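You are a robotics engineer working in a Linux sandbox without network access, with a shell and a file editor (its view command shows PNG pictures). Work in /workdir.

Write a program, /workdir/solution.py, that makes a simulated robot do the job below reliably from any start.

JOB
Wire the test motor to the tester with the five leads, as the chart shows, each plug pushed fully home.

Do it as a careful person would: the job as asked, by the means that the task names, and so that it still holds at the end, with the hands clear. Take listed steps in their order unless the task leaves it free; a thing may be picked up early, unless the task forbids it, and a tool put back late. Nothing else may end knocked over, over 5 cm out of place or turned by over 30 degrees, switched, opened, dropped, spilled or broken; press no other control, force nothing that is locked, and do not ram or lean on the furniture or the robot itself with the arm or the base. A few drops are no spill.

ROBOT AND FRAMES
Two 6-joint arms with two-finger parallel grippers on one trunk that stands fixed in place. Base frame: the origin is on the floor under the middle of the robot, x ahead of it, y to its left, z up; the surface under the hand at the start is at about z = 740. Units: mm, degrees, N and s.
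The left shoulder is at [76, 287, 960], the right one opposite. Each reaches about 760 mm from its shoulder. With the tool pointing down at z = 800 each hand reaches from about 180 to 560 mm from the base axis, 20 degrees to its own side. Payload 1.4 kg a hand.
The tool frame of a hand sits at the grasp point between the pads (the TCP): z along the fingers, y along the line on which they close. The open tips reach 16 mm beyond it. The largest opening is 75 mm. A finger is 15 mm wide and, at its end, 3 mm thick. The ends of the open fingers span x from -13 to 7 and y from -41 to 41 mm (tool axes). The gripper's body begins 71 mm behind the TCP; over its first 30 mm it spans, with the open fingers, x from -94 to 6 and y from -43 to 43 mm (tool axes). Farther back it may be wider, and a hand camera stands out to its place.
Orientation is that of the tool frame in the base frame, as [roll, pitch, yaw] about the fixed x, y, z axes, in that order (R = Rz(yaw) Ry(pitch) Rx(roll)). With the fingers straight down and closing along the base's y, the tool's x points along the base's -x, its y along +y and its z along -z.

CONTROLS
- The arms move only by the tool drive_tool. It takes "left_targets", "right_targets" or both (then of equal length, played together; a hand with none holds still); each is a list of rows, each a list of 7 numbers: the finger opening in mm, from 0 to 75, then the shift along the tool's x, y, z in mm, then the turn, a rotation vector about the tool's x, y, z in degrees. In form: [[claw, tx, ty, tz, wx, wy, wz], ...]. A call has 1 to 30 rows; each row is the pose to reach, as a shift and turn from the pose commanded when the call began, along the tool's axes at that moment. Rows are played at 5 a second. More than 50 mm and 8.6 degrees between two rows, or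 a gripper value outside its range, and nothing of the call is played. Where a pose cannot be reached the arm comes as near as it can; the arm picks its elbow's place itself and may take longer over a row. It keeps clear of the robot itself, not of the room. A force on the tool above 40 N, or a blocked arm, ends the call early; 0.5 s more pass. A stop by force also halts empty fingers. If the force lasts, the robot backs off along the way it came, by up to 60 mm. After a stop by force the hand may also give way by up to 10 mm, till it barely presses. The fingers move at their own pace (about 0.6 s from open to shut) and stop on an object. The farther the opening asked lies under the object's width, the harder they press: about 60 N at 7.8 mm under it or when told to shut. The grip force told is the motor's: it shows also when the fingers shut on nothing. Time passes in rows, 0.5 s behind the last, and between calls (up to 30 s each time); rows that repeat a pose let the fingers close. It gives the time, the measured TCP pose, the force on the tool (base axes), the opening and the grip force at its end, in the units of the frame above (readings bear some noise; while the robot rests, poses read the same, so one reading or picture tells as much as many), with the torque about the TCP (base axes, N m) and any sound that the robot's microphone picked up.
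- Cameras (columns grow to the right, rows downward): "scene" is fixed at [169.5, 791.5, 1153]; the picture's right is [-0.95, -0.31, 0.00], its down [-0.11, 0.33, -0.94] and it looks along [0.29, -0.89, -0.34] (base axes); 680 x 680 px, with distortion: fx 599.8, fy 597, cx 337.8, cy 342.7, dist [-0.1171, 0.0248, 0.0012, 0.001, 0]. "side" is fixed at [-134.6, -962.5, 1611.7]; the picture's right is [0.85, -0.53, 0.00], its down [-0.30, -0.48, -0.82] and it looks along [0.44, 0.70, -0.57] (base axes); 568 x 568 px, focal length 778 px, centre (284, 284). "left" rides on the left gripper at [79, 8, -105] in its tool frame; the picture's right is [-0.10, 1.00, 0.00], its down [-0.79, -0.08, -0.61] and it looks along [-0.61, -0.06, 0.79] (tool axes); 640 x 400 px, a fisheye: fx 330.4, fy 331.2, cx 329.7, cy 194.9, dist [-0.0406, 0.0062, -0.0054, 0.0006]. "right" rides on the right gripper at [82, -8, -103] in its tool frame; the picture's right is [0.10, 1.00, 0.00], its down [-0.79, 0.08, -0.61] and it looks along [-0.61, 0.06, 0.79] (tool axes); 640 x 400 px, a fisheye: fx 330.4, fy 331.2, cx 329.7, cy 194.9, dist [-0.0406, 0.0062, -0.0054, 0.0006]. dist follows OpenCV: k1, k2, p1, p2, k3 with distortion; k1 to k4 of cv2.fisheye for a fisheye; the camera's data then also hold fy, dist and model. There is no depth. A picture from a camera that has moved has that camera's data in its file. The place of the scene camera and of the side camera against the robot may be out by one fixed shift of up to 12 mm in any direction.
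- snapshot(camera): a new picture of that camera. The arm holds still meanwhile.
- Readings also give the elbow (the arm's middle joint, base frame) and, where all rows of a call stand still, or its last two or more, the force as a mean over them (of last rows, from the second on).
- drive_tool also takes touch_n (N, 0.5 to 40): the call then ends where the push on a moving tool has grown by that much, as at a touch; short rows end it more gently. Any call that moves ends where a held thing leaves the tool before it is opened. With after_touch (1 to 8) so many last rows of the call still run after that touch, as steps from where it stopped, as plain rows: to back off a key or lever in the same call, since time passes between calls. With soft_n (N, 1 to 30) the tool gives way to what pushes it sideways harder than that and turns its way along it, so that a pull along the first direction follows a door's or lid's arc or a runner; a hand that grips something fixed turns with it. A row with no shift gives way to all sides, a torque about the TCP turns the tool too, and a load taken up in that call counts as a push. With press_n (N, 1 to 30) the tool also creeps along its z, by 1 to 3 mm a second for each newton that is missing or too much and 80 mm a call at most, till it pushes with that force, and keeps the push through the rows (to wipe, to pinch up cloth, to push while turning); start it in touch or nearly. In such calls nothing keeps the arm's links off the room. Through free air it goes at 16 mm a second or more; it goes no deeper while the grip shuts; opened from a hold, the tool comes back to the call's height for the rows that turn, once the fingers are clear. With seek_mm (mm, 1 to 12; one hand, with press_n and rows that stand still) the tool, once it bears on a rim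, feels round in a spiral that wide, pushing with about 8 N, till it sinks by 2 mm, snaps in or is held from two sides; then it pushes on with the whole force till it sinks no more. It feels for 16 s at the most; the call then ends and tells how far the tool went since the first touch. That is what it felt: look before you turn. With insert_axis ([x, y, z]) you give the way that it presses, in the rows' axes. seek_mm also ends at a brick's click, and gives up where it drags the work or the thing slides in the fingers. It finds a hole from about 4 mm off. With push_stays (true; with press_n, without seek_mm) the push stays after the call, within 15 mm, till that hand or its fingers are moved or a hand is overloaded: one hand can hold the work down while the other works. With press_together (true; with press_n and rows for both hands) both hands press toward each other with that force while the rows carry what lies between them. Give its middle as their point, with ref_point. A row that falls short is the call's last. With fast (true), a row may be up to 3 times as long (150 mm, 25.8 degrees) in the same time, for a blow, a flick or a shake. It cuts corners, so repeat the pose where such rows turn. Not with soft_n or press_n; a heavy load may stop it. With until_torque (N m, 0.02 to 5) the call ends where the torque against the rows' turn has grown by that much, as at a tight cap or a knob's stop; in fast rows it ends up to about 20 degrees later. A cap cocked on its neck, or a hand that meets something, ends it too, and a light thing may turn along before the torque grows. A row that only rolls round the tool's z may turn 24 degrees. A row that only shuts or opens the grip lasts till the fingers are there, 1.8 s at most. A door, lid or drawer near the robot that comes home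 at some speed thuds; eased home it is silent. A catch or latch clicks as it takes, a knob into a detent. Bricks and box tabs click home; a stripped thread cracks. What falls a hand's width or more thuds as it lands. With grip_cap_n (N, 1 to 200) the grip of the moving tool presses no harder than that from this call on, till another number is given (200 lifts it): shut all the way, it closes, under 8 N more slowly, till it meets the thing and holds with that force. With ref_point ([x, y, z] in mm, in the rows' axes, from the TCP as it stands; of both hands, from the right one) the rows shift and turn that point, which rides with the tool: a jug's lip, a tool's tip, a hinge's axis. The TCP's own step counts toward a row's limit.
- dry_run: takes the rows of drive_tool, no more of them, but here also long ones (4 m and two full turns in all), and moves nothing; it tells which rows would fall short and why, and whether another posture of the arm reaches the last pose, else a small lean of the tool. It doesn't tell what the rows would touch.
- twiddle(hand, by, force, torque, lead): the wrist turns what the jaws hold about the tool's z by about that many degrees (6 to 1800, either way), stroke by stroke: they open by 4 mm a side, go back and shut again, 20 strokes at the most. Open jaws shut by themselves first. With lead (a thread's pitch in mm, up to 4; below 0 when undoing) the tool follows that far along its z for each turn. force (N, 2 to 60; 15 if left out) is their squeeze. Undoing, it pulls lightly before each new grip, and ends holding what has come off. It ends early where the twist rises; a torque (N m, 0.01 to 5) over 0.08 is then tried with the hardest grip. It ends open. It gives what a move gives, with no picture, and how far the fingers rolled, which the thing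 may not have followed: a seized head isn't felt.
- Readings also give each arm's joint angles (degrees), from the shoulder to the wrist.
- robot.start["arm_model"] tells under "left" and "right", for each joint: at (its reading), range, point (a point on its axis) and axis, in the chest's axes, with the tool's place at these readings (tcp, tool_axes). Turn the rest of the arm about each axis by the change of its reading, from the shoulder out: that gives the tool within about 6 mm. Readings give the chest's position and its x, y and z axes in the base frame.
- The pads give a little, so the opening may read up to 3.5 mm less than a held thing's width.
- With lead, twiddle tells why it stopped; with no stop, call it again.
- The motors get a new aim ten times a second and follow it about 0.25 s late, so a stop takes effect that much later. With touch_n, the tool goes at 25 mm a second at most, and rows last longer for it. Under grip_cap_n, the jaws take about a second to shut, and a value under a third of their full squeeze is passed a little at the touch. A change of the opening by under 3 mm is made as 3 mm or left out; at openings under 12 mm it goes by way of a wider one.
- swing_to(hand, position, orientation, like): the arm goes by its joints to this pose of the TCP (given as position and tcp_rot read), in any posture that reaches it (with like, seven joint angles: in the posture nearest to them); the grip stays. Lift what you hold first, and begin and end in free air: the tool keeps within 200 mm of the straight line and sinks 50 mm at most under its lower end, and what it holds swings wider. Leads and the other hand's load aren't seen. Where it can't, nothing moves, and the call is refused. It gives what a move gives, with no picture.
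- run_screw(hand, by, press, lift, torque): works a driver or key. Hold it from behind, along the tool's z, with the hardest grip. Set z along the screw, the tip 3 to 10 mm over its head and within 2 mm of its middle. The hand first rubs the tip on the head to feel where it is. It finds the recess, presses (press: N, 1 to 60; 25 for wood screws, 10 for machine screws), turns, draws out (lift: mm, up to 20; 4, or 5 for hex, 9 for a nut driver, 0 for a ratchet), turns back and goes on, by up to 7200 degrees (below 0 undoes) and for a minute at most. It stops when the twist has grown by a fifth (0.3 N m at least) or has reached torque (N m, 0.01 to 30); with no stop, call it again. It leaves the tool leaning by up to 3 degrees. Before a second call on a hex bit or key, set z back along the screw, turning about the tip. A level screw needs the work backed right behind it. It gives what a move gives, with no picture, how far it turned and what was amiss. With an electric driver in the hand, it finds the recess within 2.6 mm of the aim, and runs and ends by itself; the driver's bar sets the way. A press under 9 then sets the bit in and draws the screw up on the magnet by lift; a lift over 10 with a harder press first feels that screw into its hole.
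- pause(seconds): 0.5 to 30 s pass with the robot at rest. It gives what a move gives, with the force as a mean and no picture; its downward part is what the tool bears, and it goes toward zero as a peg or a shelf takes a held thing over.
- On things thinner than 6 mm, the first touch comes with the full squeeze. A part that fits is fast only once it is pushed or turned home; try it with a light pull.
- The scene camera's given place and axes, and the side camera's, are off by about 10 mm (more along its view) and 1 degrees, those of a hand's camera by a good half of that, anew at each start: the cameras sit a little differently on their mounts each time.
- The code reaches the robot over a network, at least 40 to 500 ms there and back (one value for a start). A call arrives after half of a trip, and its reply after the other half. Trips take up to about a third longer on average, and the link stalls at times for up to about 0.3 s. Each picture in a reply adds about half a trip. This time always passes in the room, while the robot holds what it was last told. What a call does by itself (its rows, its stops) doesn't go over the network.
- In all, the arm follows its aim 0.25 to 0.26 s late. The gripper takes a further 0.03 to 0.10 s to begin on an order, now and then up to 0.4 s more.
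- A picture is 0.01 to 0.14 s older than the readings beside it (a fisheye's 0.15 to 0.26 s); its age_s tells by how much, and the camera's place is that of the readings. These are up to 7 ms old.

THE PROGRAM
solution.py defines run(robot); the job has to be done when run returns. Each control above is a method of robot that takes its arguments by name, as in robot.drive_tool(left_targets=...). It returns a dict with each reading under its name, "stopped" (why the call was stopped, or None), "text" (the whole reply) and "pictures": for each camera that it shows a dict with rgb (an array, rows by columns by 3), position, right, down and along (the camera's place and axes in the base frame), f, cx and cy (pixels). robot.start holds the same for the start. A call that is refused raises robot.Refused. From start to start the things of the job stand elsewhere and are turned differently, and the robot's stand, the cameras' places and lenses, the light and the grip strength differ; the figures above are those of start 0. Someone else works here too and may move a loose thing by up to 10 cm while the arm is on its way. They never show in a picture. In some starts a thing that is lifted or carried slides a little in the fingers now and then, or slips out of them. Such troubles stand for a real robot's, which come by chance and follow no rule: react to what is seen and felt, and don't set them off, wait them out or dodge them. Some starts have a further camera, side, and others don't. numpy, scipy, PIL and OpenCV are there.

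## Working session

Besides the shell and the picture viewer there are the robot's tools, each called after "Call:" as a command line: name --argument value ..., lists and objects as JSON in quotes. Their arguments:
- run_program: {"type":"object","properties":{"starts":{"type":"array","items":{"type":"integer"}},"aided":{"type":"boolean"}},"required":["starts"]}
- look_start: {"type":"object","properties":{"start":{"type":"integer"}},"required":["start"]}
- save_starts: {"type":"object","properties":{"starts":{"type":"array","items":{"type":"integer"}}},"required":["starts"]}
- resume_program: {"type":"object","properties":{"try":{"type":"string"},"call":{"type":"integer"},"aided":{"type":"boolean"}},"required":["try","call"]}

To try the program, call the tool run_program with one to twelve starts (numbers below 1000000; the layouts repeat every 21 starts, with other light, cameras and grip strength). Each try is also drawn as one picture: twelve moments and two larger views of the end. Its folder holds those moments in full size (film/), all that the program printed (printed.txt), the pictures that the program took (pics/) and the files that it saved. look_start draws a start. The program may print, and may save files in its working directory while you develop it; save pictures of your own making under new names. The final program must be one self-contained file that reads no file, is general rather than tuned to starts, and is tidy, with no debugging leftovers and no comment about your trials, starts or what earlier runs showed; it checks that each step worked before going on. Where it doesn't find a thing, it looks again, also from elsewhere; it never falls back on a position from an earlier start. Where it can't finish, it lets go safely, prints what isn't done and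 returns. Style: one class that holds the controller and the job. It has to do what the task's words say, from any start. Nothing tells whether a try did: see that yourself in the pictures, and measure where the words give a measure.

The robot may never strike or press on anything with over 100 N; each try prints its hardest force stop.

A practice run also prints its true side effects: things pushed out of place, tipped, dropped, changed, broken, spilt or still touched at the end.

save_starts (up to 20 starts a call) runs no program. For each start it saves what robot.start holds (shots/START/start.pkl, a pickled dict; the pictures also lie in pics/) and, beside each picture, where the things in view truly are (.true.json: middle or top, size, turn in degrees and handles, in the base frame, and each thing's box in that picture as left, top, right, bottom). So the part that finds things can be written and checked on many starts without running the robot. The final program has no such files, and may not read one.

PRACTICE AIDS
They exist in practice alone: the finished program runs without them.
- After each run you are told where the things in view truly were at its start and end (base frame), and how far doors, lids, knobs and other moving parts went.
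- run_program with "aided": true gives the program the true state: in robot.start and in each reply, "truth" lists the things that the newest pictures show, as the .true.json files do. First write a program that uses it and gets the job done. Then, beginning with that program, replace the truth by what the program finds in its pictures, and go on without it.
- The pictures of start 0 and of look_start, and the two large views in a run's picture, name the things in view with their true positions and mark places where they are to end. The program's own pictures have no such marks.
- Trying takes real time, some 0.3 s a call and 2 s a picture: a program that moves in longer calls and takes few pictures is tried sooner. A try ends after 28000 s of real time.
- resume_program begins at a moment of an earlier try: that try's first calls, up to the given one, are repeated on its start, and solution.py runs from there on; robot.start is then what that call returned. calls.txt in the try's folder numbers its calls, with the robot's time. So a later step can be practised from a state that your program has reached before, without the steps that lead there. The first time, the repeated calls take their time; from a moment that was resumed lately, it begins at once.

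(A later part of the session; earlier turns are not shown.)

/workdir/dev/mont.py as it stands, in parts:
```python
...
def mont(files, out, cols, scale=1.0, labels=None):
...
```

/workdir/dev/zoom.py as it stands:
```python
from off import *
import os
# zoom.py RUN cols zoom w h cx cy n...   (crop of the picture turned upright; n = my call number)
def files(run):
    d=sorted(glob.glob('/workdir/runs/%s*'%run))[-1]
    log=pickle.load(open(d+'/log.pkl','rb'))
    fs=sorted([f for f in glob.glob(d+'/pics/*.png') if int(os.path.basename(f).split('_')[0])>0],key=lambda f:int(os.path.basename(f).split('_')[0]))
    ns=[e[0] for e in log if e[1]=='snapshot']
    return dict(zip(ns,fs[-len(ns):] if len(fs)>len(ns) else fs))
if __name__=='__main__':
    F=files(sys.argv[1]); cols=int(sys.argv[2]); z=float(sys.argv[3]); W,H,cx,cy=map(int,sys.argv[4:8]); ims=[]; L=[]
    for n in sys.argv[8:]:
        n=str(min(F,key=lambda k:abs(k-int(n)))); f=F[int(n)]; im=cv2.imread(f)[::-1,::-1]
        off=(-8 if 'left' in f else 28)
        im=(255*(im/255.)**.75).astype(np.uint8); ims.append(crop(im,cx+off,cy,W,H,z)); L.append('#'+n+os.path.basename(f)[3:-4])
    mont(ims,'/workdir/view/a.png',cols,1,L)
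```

```bash
cd /workdir; sed -n 420,700p dev/p_job.py
```

```text
            self.run_up(task, offset)
            if not self.sight_plug(task, 8):
                return False
            if np.linalg.norm((self.tip(task) - offset) / [4, 0.8, 1.1]) < leeway:
                return True
            task.lead += gain * self.twist(self.tool_pose(task), self.at_socket(task.key, task.held, offset))

    def find_hole(self, task):
        """Line the pin up by sight and feel for the hole; tells whether the pin went in."""
        probes = list(self.PROBES)
        for _ in range(len(probes) + 1):
            offset = np.array([-3, *probes[0]]) + [0, 0, 0.7]
            if not self.line_up(task, offset):
                return False
            touch = self.press(task, offset[1:], ((3, 1), (6, 3.5)), 5.5)[0]
            depth = self.press(task, offset[1:], ((8, 5), (12, 8)), 8, 2)[0]
            if depth > 7 and depth - touch > 4.5 or self.snapped:
                return True
            self.relax(task.hand)
            if depth - touch < 2.5 and abs(touch - 0.5) > 3.5:
                # The pin met the panel at another depth than it was seen at: move the plug along the line of sight.
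                ray = task.held[1] - self.mount[task.hand][1]
                task.held = task.held[0], task.held[1] - ray * (touch - 0.5) / (ray @ task.held[0][:, 0])
                self.note("held felt", self.describe_held(task.held))
            else:
                probes.append(probes.pop(0))
        return False

    def push_home(self, task, forces):
        """One firm push along the line that the pin has taken."""
        tip = self.tip(task)
        self.press(task, tip[1:] + [0, 1], [(min(tip[0] + force / 4, 22), force) for force in forces], 45, 3)
        self.relax(task.hand)

    def seat_gap(self, view, colour, home):
        """How far a plug in a socket stands off its home, from where its colour ends: (gap, how well it shows)."""
        R = home[0]
        score, plug = self.search_plug(view, colour, home, np.arange(-16, 3.1, 0.5), (-0.7, 0, 0.7), [0])
        for droop in (9, 15):
            axes = self.frame(0, droop)
            hanging = self.compose(home, (axes, [self.HALF, 0, 0] - 27 * axes[:, 0]))
            likeness = self.search_plug(view, colour, hanging, range(-4, 3), range(-4, 5), [0], yaws=(-8, 0, 8))[0]
            if likeness > score + 0.03:
                return self.HANGING, likeness
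        eye, steps = R.T @ (self.camera(view)[1] - plug[1]), np.arange(-6, 6.01, 0.1)
        rim = [[(self.HALF + step, 6.3 * np.cos(angle), 6.3 * np.sin(angle)) for step in steps]
               for angle in np.arctan2(eye[2], eye[1]) + np.radians([-30, -15, 0, 15, 30])]
        profile = self.sample(view.rgb, self.project(view, rim @ R.T + plug[1])).mean(axis=0) @ self.COLOURS[colour][3]
        end = steps[np.argmax(profile < (profile[:25].mean() + profile[-30:].mean()) / 2)]
        return (home[1] - plug[1]) @ R[:, 0] - end - 0.3, score

    def seated_plug(self, task):
        """Stand back from a socket and measure the gap between its plug and the panel; None if no plug is in it."""
        hand, R, mouth = task.hand, self.panels[task.key[0]][0], self.socket(*task.key)
        task.held, best = None, (None, 0.47)
        for tilt, back, above in ((20, 38, 45), (30, 30, 50), (self.TILT, 25, 45), (12, 55, 55)):
            tool = self.tool(self.heading((R, mouth)), tilt)
            pose = tool, mouth + R @ [-back, 0, above] - tool @ self.FINGERTIP
            if self.margin(hand, pose) < 5:
                continue
            if np.linalg.norm(self.pose(hand)[1] - pose[1]) > 75 or self.pose(hand)[1][2] > pose[1][2] - 25:
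                self.travel(hand, pose)
            self.ease(hand, self.shifted(pose, -task.bias * [1, 1, 1, 0, 0, 0]), 14)
            view = self.sight_panel(task, 10)
            gap, score = self.seat_gap(view, task.colour, (R, mouth - self.HALF * R[:, 0]))
            self.note("seat", task.key, task.colour, tilt, len(view.marks), "%.2f" % score, gap,
                      self.describe(task.colour, (R, mouth - (self.HALF + gap) * R[:, 0])))
            if len(view.marks) >= 3 and score > best[1] and gap > -2.5:
                best = gap, score
            if best[1] > 0.62 or len(view.marks) >= 3 and score < 0.25:
                break
        return best[0]

    def secure(self, task):
        """See that a socket's plug is fully home, and if not take hold again and push; tells whether it is home."""
        for attempt in range(4):
            gap = self.seated_plug(task)
            if gap is None:
                self.filled.pop(task.key, None)
                return False
            self.filled[task.key] = task.colour
            if gap < 0.8 + 0.35 * attempt or attempt == 3:
                return gap < 1.9
            self.realign(task.hand)
            task.lead = np.zeros(6)
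            for rise in (17, 17, np.interp(gap, (7, self.HANGING), (-1, -10))):
                pose = self.at_socket(task.key, self.ready(), (self.PIN - gap, 0, rise))
                self.ease(task.hand, self.shifted(pose, -task.bias), 6)
            self.grip(task.hand, self.SHUT)
            if self.holding(task.hand):
                plug = self.compose(self.at_socket(task.key, self.ready(), (self.PIN - gap, 0, 0)), self.ready())
                task.held = self.straightened(self.compose(self.inverse(self.tool_pose(task)), plug))
                if gap > 10:
                    self.filled.pop(task.key)
                    self.withdraw(task)
                    R = self.panels[task.key[0]][0]
                    spot = R, self.socket(*task.key) + R @ [-90, 0, self.LYING_Z - self.SOCKET_Z]
                    self.lay_down(task.hand, task.held, spot, self.grasp(0, self.TILT, along=self.BEHIND))
                    return False
                self.push_home(task, (2, 4, 8, 12, 16, 20, 24, 24 + 2 * attempt))
            self.grip(task.hand, 26)

    def insert(self, task):
        """Carry a held plug to its socket and push it in; tells whether it went in."""
        self.travel(task.hand, self.at_socket(task.key, task.held, (-25, 0, 3)), task.held)
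        self.realign(task.hand)
        self.snapped = False
        if self.sight_plug(task, 12) and self.find_hole(task):
            self.push_home(task, (12, 16, 20, 24))
            if self.snapped or self.tip(task)[0] > 7:
                return True
        self.withdraw(task)
        return self.tip(task)[0] > 5

    def withdraw(self, task):
        R, p = self.pose(task.hand)
        self.ease(task.hand, (R, p - [28 + max(self.tip(task)[0], -28), 0, 0]))

    # ------------------------------------------------------------------ the job

    def other(self, hand):
        return self.HANDS[hand == "left"]

    def destination(self, colour, plug, plugs):
        """The socket for a plug: of a lead's two loose ends, the one on the tester's side goes to the tester."""
        keys = self.vacant(colour)
        sides = [other[1][1] for name, other, _ in plugs if name == colour and other is not plug]
        divide = sides[0] if sides else np.mean([self.socket(*key)[1] for key in keys])
        return max(keys, key=lambda key: np.sign(plug[1][1] - divide) * self.socket(*key)[1])

    def inside(self, plug):
        """Whether a plug lies within the span of the sockets."""
        return self.socket("motor", 4)[1] - 40 < plug[1][1] < self.socket("tester", 0)[1] + 40

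    def urgency(self, job):
        """Sorting key: first the plugs that could slip under the stand, get covered by leads, or fall off the top."""
        x, depth = job.plug[1][0], self.front() - job.plug[1][0]
        troubles = job.quality < self.LIKELY, self.failures[job.key] // 3, job.key in self.deferred, job.crowded
        if x < self.stand_edge + 45:
            return troubles, 0, x
        if self.inside(job.plug):
            return troubles, 2 if job.blocked else 1, depth
        return troubles, 3 if depth > self.BRINK else 4, depth

    def jobs(self, plugs):
        """What is to be done with each loose plug, the most urgent first."""
        jobs = [SimpleNamespace(colour=colour, plug=plug, quality=quality, key=self.destination(colour, plug, plugs),
                                others=[other for _, other, seen in plugs if other is not plug and seen > self.LIKELY])
                for colour, plug, quality in plugs]
        for job in jobs:
            job.blocked = any(self.in_front(other, job.key) for other in job.others)
            grasp = self.grasp(0, self.TILT, along=self.BEHIND)
            job.crowded = self.crowding(job.colour, self.grasp_pose(job.plug, grasp), grasp.gap) > 30
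            job.rivals = [other.key for other in jobs if other is not job and self.inside(other.plug)]
        return sorted((job for job in jobs if self.failures[job.key] < 5 * self.rounds), key=self.urgency)

    def plan(self, job):
        """Where to take a plug: straight to its socket if that can be done well, else to a better place."""
        direct = self.direct_plan(job.colour, job.plug, job.key)
        in_the_way = (job.blocked and not self.shifted_ends[job.key]
                      and any(self.in_front(job.plug, key) for key in job.rivals))
        if direct and (direct.cost < 14 and not in_the_way or job.key in self.shifted_last):
            return direct
        shift = self.shift_plan(job)
        return shift if shift and (not direct or shift.cost < direct.cost - 5 + 12 * in_the_way) else direct

    def work_on(self, job):
        """Plug one end in, or else move it to where that can be done next; returns the hand that was used, or None."""
        hand, colour, key = None, job.colour, job.key
        self.sightings[colour] = [(self.SURE - 0.1, plug) for _, plug in self.sightings[colour] if plug is not job.plug]
        for _ in range(4):
            plan = self.plan(job)
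            if not plan:
                break
            hand, grasp = plan.hand, plan.grasp
            self.note("PLAN", colour, key, hand, vars(grasp), plan.spot and (plan.spot[1], self.heading(plan.spot)), job.blocked)
            self.park(self.other(hand))
            self.opening[hand] = grasp.gap
            self.travel(hand, self.hover(self.grasp_pose(job.plug, grasp), grasp.gap))
            self.realign(hand)
            plug = self.spot_plug(hand, job)
            if not plug:
                break
            pose, change, job.plug = self.grasp_pose(plug, grasp), self.twist(job.plug, plug), plug
            feasible = self.margin(hand, pose) > 1 and self.clearance([pose], grasp.gap)[0] > -4
            if not feasible or np.linalg.norm(change[:3]) > 18 or abs(change[5]) > 12:
                continue
            if self.carry(job, plan):
                return hand
            self.setbacks[hand, key] += 1
            self.missed.append(pose)
            break
        self.failures[key] += 1
        return hand

    def carry(self, job, plan):
        """Take the plug under the hand and bring it where the plan says; tells whether it got there."""
        hand, grasp = plan.hand, plan.grasp
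        held = self.take(hand, job.plug, grasp)
        self.shifted_last.discard(job.key)
        if not held:
            return False
        if plan.spot:
            self.lay_down(hand, held, plan.spot, grasp)
            self.shifted_last.add(job.key)
            self.shifted_ends[job.key] += 1
            self.failures[job.key] += self.shifted_ends[job.key] > 4
            return True
        task, view = self.new_task(hand, job.colour, job.key, self.straightened(held)), self.look(hand)
        if job.key not in self.deferred and self.snagged(view, task):
            self.note("SNAGGED")
            self.deferred.add(job.key)
            self.lay_down(hand, held, job.plug, grasp)
        elif self.follow_plug(view, task, True) and self.insert(task):
            self.relax(hand)
            self.grip(hand, 26)
            self.filled[job.key] = job.colour
            self.secure(task)
        elif self.state[hand + "_finger_gap"] > self.SHUT + 2:
            ahead = self.compose(self.inverse(self.straightened(held)), task.held)[1][0]
            self.misjudged[hand, job.key] = np.clip(0.7 * self.misjudged[hand, job.key] + 0.6 * (ahead - 1.5), -5, 5)
            self.lay_down(hand, held, job.plug, grasp)
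        return job.key in self.filled

    def inspect(self):
        """Look at every socket, and push home any plug that has come loose; returns the sockets that are not done."""
        undone = []
        for key, colour in sorted(((key, colour) for colour, keys in self.chart.items() for key in keys),
                                  key=lambda entry: self.socket(*entry[0])[1]):
            hand = max(self.HANDS, key=lambda hand: self.socket_margin(hand, key))
            self.park(self.other(hand))
            self.opening[hand] = 26
            if not self.secure(self.new_task(hand, colour, key, None)):
                undone.append(key)
        self.park(hand)
        return undone

    def wire(self, hand="left"):
        """Plug in one end after another; returns the sockets that are not done."""
        for _ in range(70):
            used = None
            if len(self.filled) < 10:
                self.note("MARK", hand)
                used = next(filter(None, map(self.work_on, self.jobs(self.scan(hand)))), None)
                hand = used or hand
            if not used:
                self.note("MARK", hand)
                undone, self.rounds = self.inspect(), self.rounds + 1
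                if not undone or self.rounds > 5:
                    return undone
                for colour in filter(self.vacant, self.chart):
                    self.scan(hand, thorough=True)
                    self.tug(colour)
                self.sightings = {}
        return self.inspect()

    def leave(self, hand):
        """Set down whatever a hand still holds, and take it clear of the work."""
        if self.panels and self.state[hand + "_finger_gap"] > self.opening[hand] + 3:
            R, p = self.pose(hand)
            self.travel(hand, (R, np.array([min(p[0], self.front() - 80), p[1], self.TABLE + 18])))
            self.grip(hand, 44)
        self.park(hand)

    def perform(self):
        """Do the job, and say what is left undone."""
        try:
            self.survey()
            self.study_chart()
            for panel, index in self.wire():
                print(f"Not done: socket {index + 1} from the left on the {panel} has no plug fully home.")
        except Unfinished as trouble:
            print(f"Not done: no lead is plugged in, as {trouble}.")
        finally:
            for hand in self.HANDS:
                self.leave(hand)
```

```bash
cd /workdir; cat dev/p_plan.py
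```

```text
    # ------------------------------------------------------------------ planning

    def hull(self, gap):
        """Points on the hand, in tool axes, and the room that each of them needs."""
        finger = [((6.5, 3, 16), (-4.5, 3, 16), -2), ((-13, 3, 9), (-94, 16, -58), -1),
                  ((-17, 4, 5.5), (-90, 15, -54.5), -1), ((6.5, 6, -2), (6.5, 8, -13), 0),
                  ((6.5, 12, -24), (6.5, 25, -55), 3), ((6.5, 25, -55), (-70, 20, -58), 0)]
        body = [((6, 43, -71), (-80, 43, -71), 6), ((-94, 43, -71), (-94, 0, -71), 0),
                ((6, 43, -101), (-94, 43, -101), 6), ((6, 43, -71), (6, 0, -71), 6),
                ((-44, 0, -120), (-44, 0, -220), 42)]
        camera = [((20, 8, -108), (55, 8, -108), 14), ((79, 8, -105), (79, 0, -105), 22)]
        edges = [(np.add(a, [0, gap / 2, 0]), np.add(b, [0, gap / 2, 0]), room) for a, b, room in finger]
        rows = np.vstack([np.linspace([*a, room], [*b, room], int(np.linalg.norm(np.subtract(a, b)) / 14) + 2)
                          for a, b, room in edges + body + camera])
        rows = np.vstack([rows, rows * [1, -1, 1, 1]])
        return rows[:, :3], rows[:, 3]

    def front(self):
        return min((pose[1][0] for pose in self.panels.values()), default=np.inf)

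    def panel_boxes(self):
        return [(pose, low, high) for panel, pose in self.panels.items() for low, high in self.BOXES[panel]]

    def obstacles(self):
        """Boxes that the hands keep out of, as (pose, low corner, high corner)."""
        stand = [((np.eye(3), np.zeros(3)), (-300, -600, low), (self.stand_edge + more, 600, 857))
                 for low, more in ((782, -8), (810, 3))]
        plugs = [((self.panels[key[0]][0], self.socket(*key)), (-48, -8, -45), (0, 8, 8)) for key in self.filled]
        return stand + self.panel_boxes() + plugs

    @staticmethod
    def distance(points, boxes):
        """From each point to the nearest box; negative inside one."""
        beyond = np.array([np.maximum(low - (points - p) @ R, (points - p) @ R - high) for (R, p), low, high in boxes])
        return (np.linalg.norm(np.maximum(beyond, 0), axis=-1) + np.minimum(beyond.max(axis=-1), 0)).min(axis=0)

    def clearance(self, poses, gap, held=None):
        """For each tool pose, the room left beyond what the hand and a held plug need."""
        points, room = self.hull(gap)
        if held:
            points = np.vstack([points, held[1] + np.outer([-15, 0, 15, 27], held[0][:, 0])])
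            room = np.r_[room, 7, 7, 7, 6]
        world = np.array([points @ R.T + p for R, p in poses])
        height = np.where(points[:, 2] < -20, world[..., 2] - self.TABLE, np.inf)
        return (np.minimum(height, self.distance(world, self.obstacles())) - room).min(axis=1)

    def levelled(self, plug):
        """A plug's pose if it lay flat on the bench."""
        return self.frame(self.heading(plug)), plug[1] - self.HALF * abs(plug[0][2, 0]) * self.UP

    def grasp(self, swivel, tilt, roll=0, slide=0, along=0):
        """A way to take a plug: the hand's turns, and the fingers' place across and along the plug."""
        endwise, skew = 70 < abs(swivel) < 110, np.radians(abs((swivel + 90) % 180 - 90))
        gap = 44 if endwise else 2 * self.RADIUS / np.cos(skew) + 13 * np.tan(skew) + 10
        awkward = 7 + 18 * np.cos(skew) + 0.2 * max(0, tilt - 10) if endwise else 0.6 * (gap - 23)
        return SimpleNamespace(swivel=swivel, tilt=tilt, roll=roll, slide=slide, along=along, endwise=endwise, gap=gap,
                               cost=awkward + 0.5 * abs(roll) + abs(slide) + 0.05 * abs(tilt - 15))

    def grasp_pose(self, plug, grasp):
        """Tool pose with a lying plug between the pads, and the tips on the bench or, endwise, on pin and sleeve."""
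        tilt, plug = grasp.tilt + self.slope(plug) * np.cos(np.radians(grasp.swivel)), self.levelled(plug)
        R = self.tool(self.heading(plug) + grasp.swivel, tilt, grasp.roll)
        corner = min(([x, y, 16] for x in (6.5, -4.5) for y in (9.5, -9.5)), key=R[2].dot)
        if grasp.endwise:
            return R, plug[1] + plug[0] @ [1, 0, 3] - R @ [corner[0], 0, 16]
        pad = np.array([1, grasp.slide, (R[2] @ corner + self.RADIUS - R[2, 0] - R[2, 1] * grasp.slide) / R[2, 2]])
        return R, plug[1] + grasp.along * plug[0][:, 0] - R @ pad

    def hover(self, pose, gap):
        """The pose above a grasp, set off from the panels or the stand if they are close."""
        options = [(pose[0], pose[1] + [aside, 0, self.HOVER]) for aside in (0, -22, 25)]
        return options[np.argmax(np.minimum(self.clearance(options, gap), 14))]

    def crowding(self, colour, pose, gap):
        """How much of the other leads lies where the fingers come down."""
        R, p = pose
        others = np.vstack([points for name, points in self.clutter.items() if name != colour])
        tip = p + R @ [1, 0, 13]
        offsets = (others - tip) @ self.frame(self.heading((R[:, [1, 0, 2]], p)))
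        ahead, height = offsets[:, 1], others[:, 2] - self.TABLE - 3
        return np.sum((np.abs(offsets[:, 0]) < gap / 2 + 5) & (np.abs(ahead) < 9 + height))

    def grasps(self, colour, plug, direct):
        """Ways to take a plug, best first; a direct one holds it ready for its socket."""
        if direct:
            choices = itertools.product((0, 12, -12, 24, -24), [self.TILT], [0], [0], [self.BEHIND])
        else:
            swivels = [flip + skew for flip in (0, 180) for skew in (0, 25, -25, 50, -50)]
            tilts = self.TILT, 15, -10, -25
            choices = [*itertools.product(swivels, tilts, (0, 12, -12, 24, -24), (0, 5, -5), [0]),
                       *itertools.product(swivels, tilts, [0], [0], (8, -8)),
                       *itertools.product((90, -90, 75, -75, 105, -105), (46, 30, 10, -20, -27, -33), [0], [0], [0])]
        options = list(itertools.starmap(self.grasp, choices))
        for grasp in options:
            pose = self.grasp_pose(plug, grasp)
            grasp.room = self.clearance([pose, self.raised(pose, 17)], grasp.gap).min()
            grasp.cost += (0.2 * abs(grasp.along) * (not direct) + 1.5 * max(0, 8 - grasp.room)
                           + 0.4 * self.crowding(colour, pose, grasp.gap) + self.bad_luck(pose))
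        return sorted((grasp for grasp in options if grasp.room > 0), key=lambda grasp: grasp.cost)

    def bad_luck(self, pose):
        """What it costs that grasps like this one have failed."""
        return sum(7 * np.exp(-np.sum((self.twist(pose, failed) / [15, 15, 15, 30, 30, 30]) ** 2))
                   for failed in self.missed)

    def raised(self, pose, height):
        return pose[0], pose[1] + height * self.UP

    def margin(self, hand, *poses):
        """Degrees left to the nearest joint limit over some true poses."""
        least = 90.0
        for pose in poses:
            least = min(least, self.solve(hand, pose)[1])
            if least < 0:
                break
        return least

    def ready(self):
        """A plug's pose in the tool frame after a direct grasp."""
        F = self.tool(0, self.TILT).T
        return F, self.FINGERTIP + F @ [10.5, 0, 5.5]

    def at_socket(self, key, held, offset):
        """Tool pose that puts a held plug's tip at an offset from a socket's mouth."""
        R = self.panels[key[0]][0]
        middle = self.socket(*key) + R @ np.subtract(offset, [self.HALF + self.PIN, 0, 0])
        return self.compose((R, middle), self.inverse(held))

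    def socket_margin(self, hand, key):
        return self.margin(hand, *(self.at_socket(key, self.ready(), (depth, 0, 0)) for depth in (25, -25)))

    def grasp_margin(self, hand, plug, grasp):
        pose = self.grasp_pose(plug, grasp)
        return self.margin(hand, pose, self.hover(pose, grasp.gap))

    def direct_plan(self, colour, plug, key):
        """The hand and grasp that can take a plug straight to a socket, or None."""
        plans, grasps = [], self.grasps(colour, plug, True)
        for hand in self.HANDS:
            spare = self.socket_margin(hand, key)
            for grasp in grasps if spare > 14 else []:
                margin = self.grasp_margin(hand, plug, grasp)
                if margin > 4:
                    cramped = 0.5 * max(0, 30 - spare) + 0.5 * max(0, 10 - margin)
                    cost = grasp.cost + cramped + 2 * self.setbacks[hand, key]
                    plans.append(SimpleNamespace(hand=hand, grasp=grasp, spot=None, cost=cost))
                    break
        return min(plans, key=lambda plan: plan.cost, default=None)

    def in_front(self, plug, key):
        """Whether a lead that hangs from a socket would come down on a plug."""
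        depth, aside, _ = (self.socket(*key) - plug[1]) @ self.panels[key[0]][0]
        return depth < 165 and abs(aside) < 42

    def free_spots(self, job):
        """Poses on the bench, nearest first, from which a job's plug could be taken straight to its socket
        even if its cable springs back."""
        colour, plug, key = job.colour, job.plug, job.key
        spots, clutter = [], np.vstack([points[:, :2] for name, points in self.clutter.items() if name != colour])
        inward = -np.sign(plug[1][1] - np.mean([pose[1][1] for pose in self.panels.values()]))
        sockets = [other for keys in self.chart.values() for other in keys if other != key]
        for x, dy, turn in itertools.product(np.arange(self.front() - 70, 245, -20),
                                             (0, 30, -30, 60, -60, 100, -100, -140), (0, 30, 60, 90)):
            yaw = self.heading(plug) * (1 - turn / max(abs(self.heading(plug)), turn + 1))
            spot = self.frame(yaw), np.array([x, plug[1][1] + inward * dy, self.LYING_Z])
            if x > self.front() - self.BRINK and all(np.linalg.norm(spot[1] - other[1]) > 50 for other in job.others):
                axis = spot[1][:2] + np.outer([-15, 0, 15], spot[0][:2, 0])
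                room = np.linalg.norm(clutter[:, None] - axis, axis=2).min(initial=30)
                covered = sum(self.in_front(spot, other) * (16 if other in job.rivals else 4) for other in sockets)
                effort = 0.1 * np.linalg.norm(spot[1] - plug[1]) + 0.05 * max(0, -dy) + 0.1 * turn
                spots.append((effort + max(0, 22 - room) + covered, spot))
        spots.sort(key=lambda spot: spot[0])
        rated, spring = [], self.frame(np.sign(self.heading(plug)) * min(10 + 12 * self.shifted_ends[key], 40))
        for _, spot in spots:
            plan = self.direct_plan(colour, spot, key)
            easy = plan and plan.cost < 7 + 2 * self.setbacks[plan.hand, key]
            if easy and self.direct_plan(colour, (spot[0] @ spring, spot[1]), key):
                yield spot
            elif plan:
                rated.append((plan.cost, spot))
        yield from (spot for cost, spot in sorted(rated, key=lambda entry: entry[0]) if cost < 16)

    def shift_plan(self, job):
        """The hand, grasp and free spot for laying a plug where it can be taken directly, or None."""
        takes = ((hand, grasp) for grasp in self.grasps(job.colour, job.plug, False) for hand in self.HANDS
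                 if self.grasp_margin(hand, job.plug, grasp) > 6)
        takes = list(itertools.islice(takes, 16))
        spots = list(itertools.islice(self.free_spots(job), 8 if takes else 0))
        for (hand, grasp), spot in itertools.product(takes, spots):
            room = self.clearance([self.grasp_pose(spot, grasp)], grasp.gap)[0]
            if room > 5 and self.grasp_margin(hand, spot, grasp) > 3:
                return SimpleNamespace(hand=hand, grasp=grasp, spot=spot, cost=grasp.cost)
        return None
```

```bash
cd /workdir; ls runs | tail -30; cat dev/sheet.py; ls runs/034_start113/pics | grep png | awk -F_ '$1>=470 && $1<=560' | tr '\n' ' '; cat dev/mont.py | head -30
```

```text
031_start38
031_start41
031_start42
031_start44
031_start46
032_start31
033_start43
033_start45
033_start47
033_start48
033_start49
033_start52
033_start53
033_start56
033_start58
033_start60
033_start61
033_start65
034_start105
034_start107
034_start109
034_start111
034_start113
034_start114
034_start116
034_start117
034_start118
034_start120
034_start122
034_start125
from off import *
import os,json
# sheet.py RUN kind cols scale from to step : kind = over (first overview) | held
def info(f):
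    j=json.load(open(f[:-4]+'.json')); return np.array(j['position']),np.array(j['along'])
fs=sorted([f for f in glob.glob(sorted(glob.glob('/workdir/runs/%s*'%sys.argv[1]))[-1]+'/pics/*.png') if 'left' in f or 'right' in f],key=lambda f:int(os.path.basename(f).split('_')[0]))
num=lambda f:int(os.path.basename(f).split('_')[0])
if __name__=='__main__':
    side=sys.argv[2]; lo,hi,st=map(int,sys.argv[5:8])
    sel=[f for f in fs if side in f and lo<=num(f)<=hi and info(f)[0][2]>1030 and abs(info(f)[1][2]+.79)<.04]
    P=np.array([info(f)[0] for f in sel]); m=np.median(P,0); sel=[f for f,p in zip(sel,P) if np.linalg.norm(p-m)<25][::st]
    print(len(sel)); x0,x1=(120,560) if side=='left' else (0,440)
    mont([(255*(cv2.imread(f)[::-1,::-1][90:330,x0:x1]/255.)**.75).astype(np.uint8) for f in sel[:24]],'/workdir/view/a.png',int(sys.argv[3]),float(sys.argv[4]),[str(num(f)) for f in sel])
470_right.png 472_right.png 478_right.png 480_right.png 482_left.png 487_left.png 495_left.png 499_left.png 501_left.png 503_left.png 506_left.png 508_left.png 510_left.png 512_left.png 514_left.png 518_left.png 520_left.png 532_left.png 534_right.png 538_left.png 540_left.png 542_right.png 544_left.png 547_right.png 549_left.png 551_right.png 553_left.png 556_right.png 558_left.png 560_right.png import sys, cv2, numpy as np
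def mont(files, out, cols, scale=1.0, labels=None):
    ims=[cv2.imread(f) if isinstance(f,str) else f for f in files]
    ims=[cv2.resize(i,None,fx=scale,fy=scale,interpolation=cv2.INTER_AREA if scale<1 else cv2.INTER_CUBIC) for i in ims]
    h=max(i.shape[0] for i in ims); w=max(i.shape[1] for i in ims)
    rows=(len(ims)+cols-1)//cols
    M=np.zeros((rows*h,cols*w,3),np.uint8)
    for k,i in enumerate(ims):
        r,c=divmod(k,cols); M[r*h:r*h+i.shape[0],c*w:c*w+i.shape[1]]=i
        if labels: cv2.putText(M,str(labels[k]),(c*w+3,r*h+16),0,0.55,(0,255,255),2)
    cv2.imwrite(out,M)
```

```bash
cd /workdir/dev; python3 - <<'E'
from mont import mont
import cv2,numpy as np
P='/workdir/runs/034_start113/pics/'
n=['480_right','482_left','487_left','495_left','499_left','503_left','508_left','514_left','520_left','532_left','534_right','538_left']
mont([(255*(cv2.imread(P+f+'.png')[::-1,::-1]/255.)**.8).astype(np.uint8) for f in n],'/workdir/view/a.png',3,0.8,n)
E
sed -n 483,536p ../runs/034_start113/calls.txt | cut -c1-150 | grep -v snapshot | head -40
```

```text
483 812.8 s drive_tool
484 813.6 s swing_to
486 818.0 s drive_tool
488 820.8 s drive_tool
490 822.9 s drive_tool
492 824.8 s drive_tool
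494 827.5 s drive_tool
496 830.0 s drive_tool
498 832.6 s drive_tool
500 833.6 s swing_to
501 835.9 s drive_tool
503 839.3 s drive_tool
505 842.6 s drive_tool
507 848.1 s drive_tool
508 854.1 s drive_tool
509 854.9 s swing_to
511 861.1 s drive_tool
513 863.9 s drive_tool
515 865.9 s drive_tool
517 867.9 s drive_tool
519 870.5 s drive_tool
521 873.3 s drive_tool
523 875.8 s drive_tool
525 878.5 s drive_tool
527 880.8 s swing_to
528 882.8 s drive_tool
529 883.6 s swing_to
530 887.1 s drive_tool
531 887.9 s swing_to
533 891.7 s drive_tool
535 894.6 s drive_tool
```

View /workdir/view/a.png

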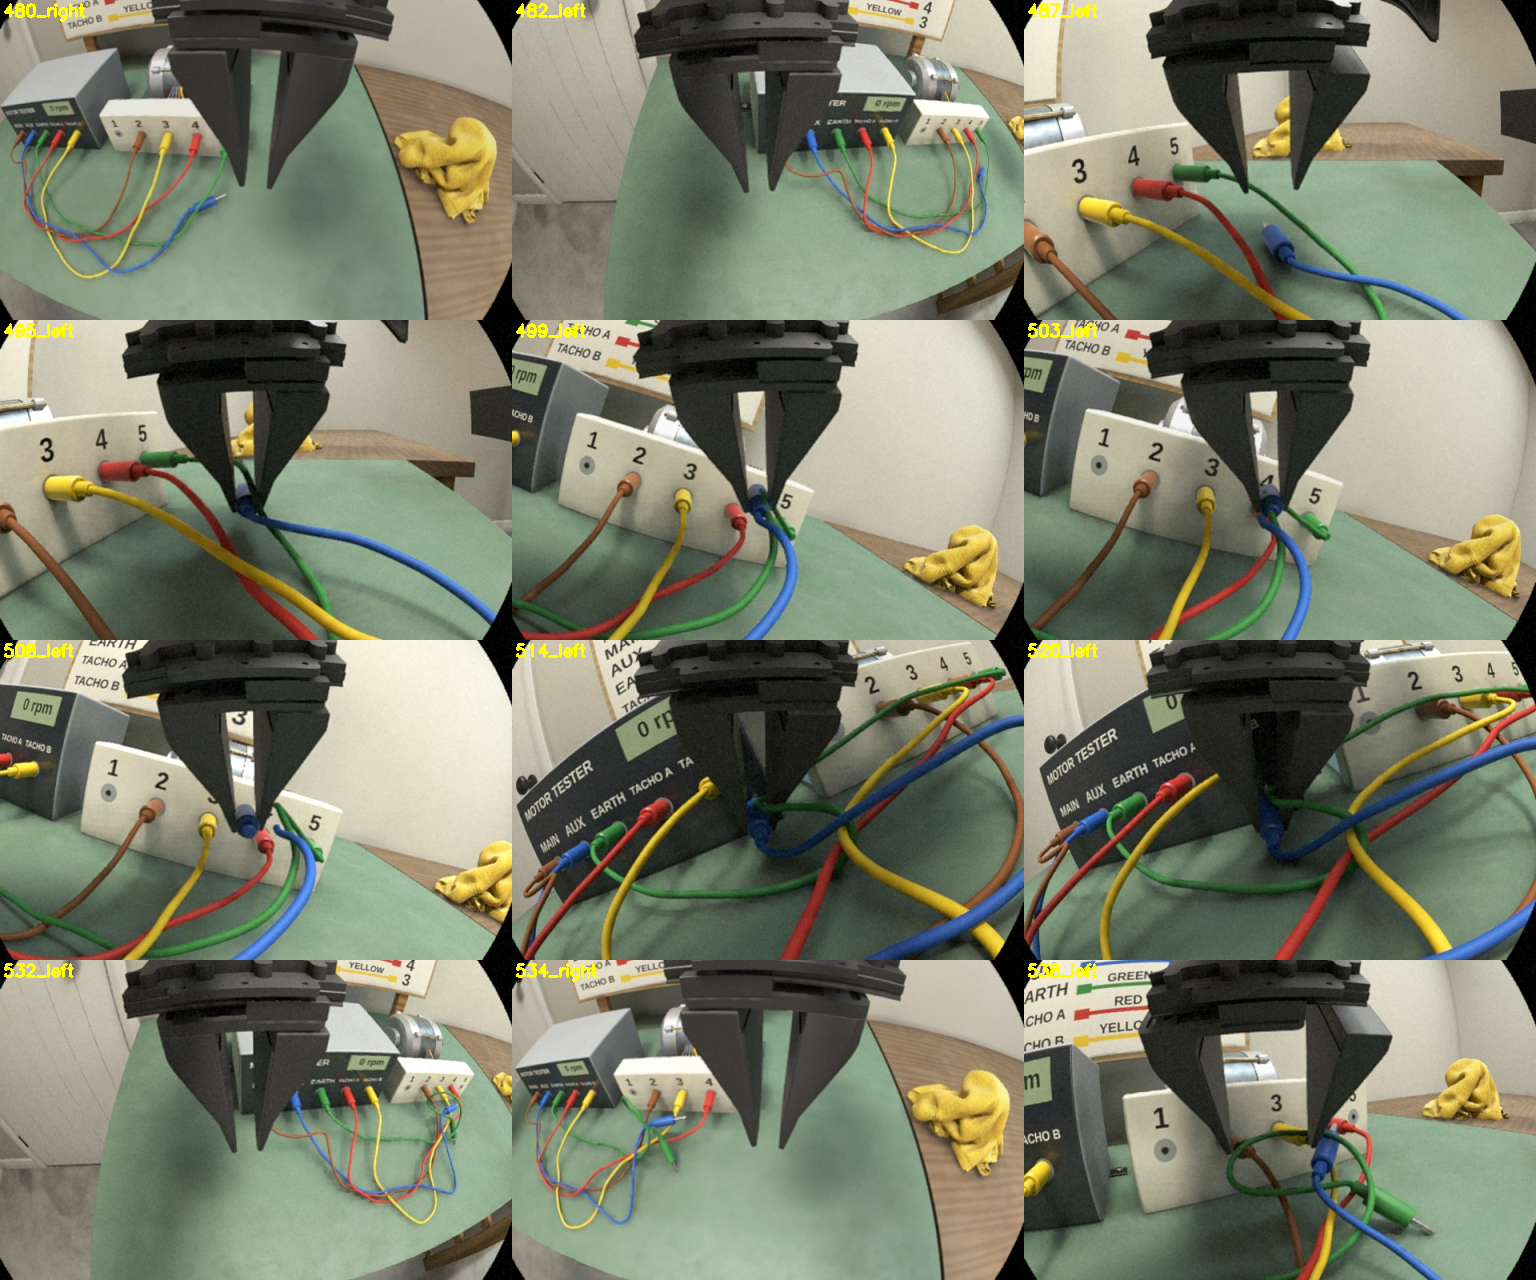

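```bash
cd /workdir/dev; cat t43.py; cat off.py | head -60; cat dbg.py | head -80
```

```text
from off import *
from zoom import files
import re, full
res=[]
for d in sorted(sum((glob.glob('/workdir/runs/%s*'%a) for a in sys.argv[1:]),[])):
    run=d.split('/')[-1]
    try: w,_=restore(run,0 if 0 else -1)
    except Exception as e: continue
    log={e[0]:e for e in pickle.load(open(d+'/log.pkl','rb'))}; F=files(run); L=open(d+'/notes.txt').read().split('\n')
    for a,b in zip(L,L[1:]):
        if ' PLAN ' in a: colour=a.split()[2]
        if ' gap ' in a and ' held ' in b and 'STOP' not in b:
            n=int(b.split()[0][1:]); h=log[n][2]['camera']; w.state=log[n-1][3]; v=w.view(h,pic(F[n][:-4]))
            R,p=w.compose(v.tool,w.ready())
            circle=np.array([[0,np.cos(t),np.sin(t)] for t in np.radians(range(0,360,20))])
            pts=np.vstack([circle*r+[s,0,0] for s,r in ((-8,6.5),(-15,6.5),(-27,4))])@R.T+p
            m=np.zeros(v.grey.shape,np.uint8); cv2.fillConvexPoly(m,cv2.convexHull(w.project(v,pts).round().astype(np.int32)),1)
            sh={c:cv2.morphologyEx(w.mask(v.rgb,c),cv2.MORPH_OPEN,np.ones((5,5)))[m>0].mean() for c in w.COLOURS if c!=colour}
            c=max(sh,key=sh.get); cen=w.project(v,p-15*R[:,0])
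            res.append((sh[c],c,colour,run[:3]+run[9:],n,crop(u8(255*(np.clip(v.rgb,0,255)/255)**.75),cen[0],cen[1]-15,130,130,1.4)[::-1,::-1].copy()))
res.sort(key=lambda r:-r[0]); print(len(res),[round(float(r[0]),2) for r in res[:40]])
mont([r[5] for r in res[:24]],'/workdir/view/a.png',8,1,['%.2f%s %s#%d'%(r[0],r[1][:2],r[3],r[4]) for r in res[:24]])
import sys,importlib; sys.path.insert(0,'/workdir/dev')
from lib import *
from mont import mont
from types import SimpleNamespace
np.set_printoptions(precision=2,suppress=True,linewidth=170)
def mk(start,mod='core'):
    W=importlib.import_module(mod).Wiring
    return W(SimpleNamespace(start=start))
def spy(w):
    """record the outline of the last fit"""
    f=w.fit; w.drawn=[]
    def g(view,outline,sigma,reaches,*a,**k):
        x,found=f(view,outline,sigma,reaches,*a,**k)[:2]
        w.drawn.append((w.project(view,outline(x)[0](x)),found)); return x,found
    w.fit=g
def draw(view,items,z=4,box=None,size=(110,110)):
    if box is None:
        c=np.vstack([i[0] for i in items]); c=(c.min(0)+c.max(0))/2
    else: c=np.array(box,float)
    im=crop((255*(np.clip(view.rgb,0,255)/255)**.8).astype(np.uint8)[:,:,::-1].copy(),c[0],c[1],size[0],size[1],z)
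    for px,fd in items:
        for q,f in zip(px,fd):
            u=(q-c+np.array(size)/2)*z
            cv2.circle(im,(int(u[0]*16),int(u[1]*16)),20,(255,255,255) if f else (255,0,255),-1,cv2.LINE_AA,4)
    return im[::-1,::-1].copy()
def replay(run,mod='core'):
    """yields (w, call number, picture file, view) for each snapshot of a run"""
    import os
    d=sorted(glob.glob('/workdir/runs/%s*'%run))[-1]; s=int(d.split('start')[-1].split('_')[0])
    log=pickle.load(open(d+'/log.pkl','rb'))
    start=load(s); w=mk(start,mod)
    fs=sorted([f[:-4] for f in glob.glob(d+'/pics/*.png') if int(os.path.basename(f).split('_')[0])>0],key=lambda f:int(os.path.basename(f).split('_')[0]))
    return w,start,log,fs
def views(run,mod='core'):
    """w, list of (call, view, picture, file) with offsets zero"""
    w,start,log,fs=replay(run,mod)
    for h in w.HANDS:
        v=w.view(h,start['pictures'][h]); w.balance(v); w.calibrate_mount(v)
    out=[]; fs=list(fs)
    for e in log:
        n,name,k,r=e[:4]
        if name=='snapshot':
            f=fs.pop(0); p=pic(f)
            if k['camera'] in w.HANDS: v=w.view(k['camera'],p); v.state=w.state; v.truth=r.get('truth'); v.n=n; v.file=f; out.append(v)
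        elif 'left_position' in r: w.state=r
    return w,out
def restore(run,tag=-1,mod='full'):
    d=sorted(glob.glob('/workdir/runs/%s*'%run))[-1]; ck=pickle.load(open(d+'/ck.pkl','rb'))
    n=tag if tag in ck else sorted(ck)[tag]
    dd,extra=pickle.loads(ck[n]); W=importlib.import_module(mod).Wiring
    w=W.__new__(W); w.__dict__.update(dd); return w,extra
def u8(a): return np.clip(a,0,255).astype(np.uint8)[...,::-1].copy()


import pickle, time, copy, glob
np.set_printoptions(precision=1, suppress=True, linewidth=170)
A = np.array
class Spy:
    def __init__(s, robot):
        s.r = robot; s.start = robot.start; s.Refused = robot.Refused; s.n = 0; s.log = []; s.truth = robot.start.get('truth'); s.w = None; s.ck = {}
    def __getattr__(s, name):
        def call(**k):
            if s.w is not None: aim = copy.deepcopy(s.w.aim)
            r = getattr(s.r, name)(**k); s.n += 1
            if 'truth' in r and r['truth']: s.truth = r['truth']
            s.log.append((s.n, name, k, {a: b for a, b in r.items() if a != 'pictures'}, aim if s.w is not None else None))
            return r
        return call
    def mark(s, tag, quiet=False, **extra):
        d = {k: v for k, v in s.w.__dict__.items() if k not in ('robot',) and not callable(v)}
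        d['state'] = {k: v for k, v in d['state'].items() if k != 'pictures'}
        s.ck[s.n] = pickle.dumps((d, extra)); quiet or print('MARK', s.n, tag)
    def restore(s, run, n):
        d, extra = pickle.loads(pickle.load(open('/workdir/runs/%s/ck.pkl' % run, 'rb'))[n])
        w = Wiring.__new__(Wiring); w.__dict__.update(d); w.robot = s; s.w = w; s.n = n
        return w, extra
    def plug(s, colour, near):
        if not s.truth: return None
        T = s.truth['things'] if isinstance(s.truth, dict) else s.truth
        ts = [t for t in T if t['name'] == colour + ' plug']
        if not ts: return None
        t = min(ts, key=lambda t: np.linalg.norm(np.array(t['centre']) - near))
        return t['centre'], t['tilt']
    def save(s):
        pickle.dump(s.start, open('start.pkl', 'wb')); pickle.dump(s.log, open('log.pkl', 'wb')); pickle.dump(s.ck, open('ck.pkl', 'wb'))
def st(w, h, tag=''):
    r = w.state; R, p = w.reading(h)
    print(' #%d %s %s t=%.0f read' % (w.robot.n, tag, h[0], r['time_s']), p, 'aim-read', w.aim[h][1] - p, 'F', r.get(h + '_mean force', r[h + '_wrist_force']), 'gap', r[h + '_finger_gap'], (r['stopped'] or '')[:60], r.get('sound') or '')
def ang(R):
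    a = R[:, 0]; return np.degrees([np.arctan2(a[1], a[0]), np.arcsin(a[2])])
LOG=[]
def _note(self,*a,only=True):
    if not only: return
    r=self.robot if hasattr(self,'robot') else None
    if not isinstance(r,Spy): return
    if a[0]=='MARK': r.mark('',hand=a[1],quiet=True)
    f=lambda x: '%.1f'%x if isinstance(x,float) else str({k:(round(float(v),1)) for k,v in x.items()}) if isinstance(x,dict) else str(x)
    import re
    LOG.append(re.sub(r' +',' ',re.sub(r"np.float64|array|'[a-z]+': |stopped in |; the commanded.*|\(the readings.*|[',]",'','#%d '%r.n+' '.join(f(x) for x in a))))
    open('notes.txt','a').write(LOG[-1]+'\n')
def _describe(self,colour,plug):
    t=self.robot.plug(colour,plug[1]) if isinstance(getattr(self,'robot',None),Spy) else None
    c=plug[1]+2*plug[0][:,0]; a=ang(plug[0])
    return '(%.0f %.0f %.0f y%.0f p%.1f)'%(*c,*a)+(' T(%.0f %.0f %.0f t%d)'%(*t[0],t[1]) if t else '')
def _dheld(self,held):
    F=self.tool(0,self.TILT).T; return '%s %s'%(F.T@(held[1]-self.FINGERTIP),ang(F.T@held[0]))
Wiring.note=_note; Wiring.describe=_describe; Wiring.describe_held=_dheld
```

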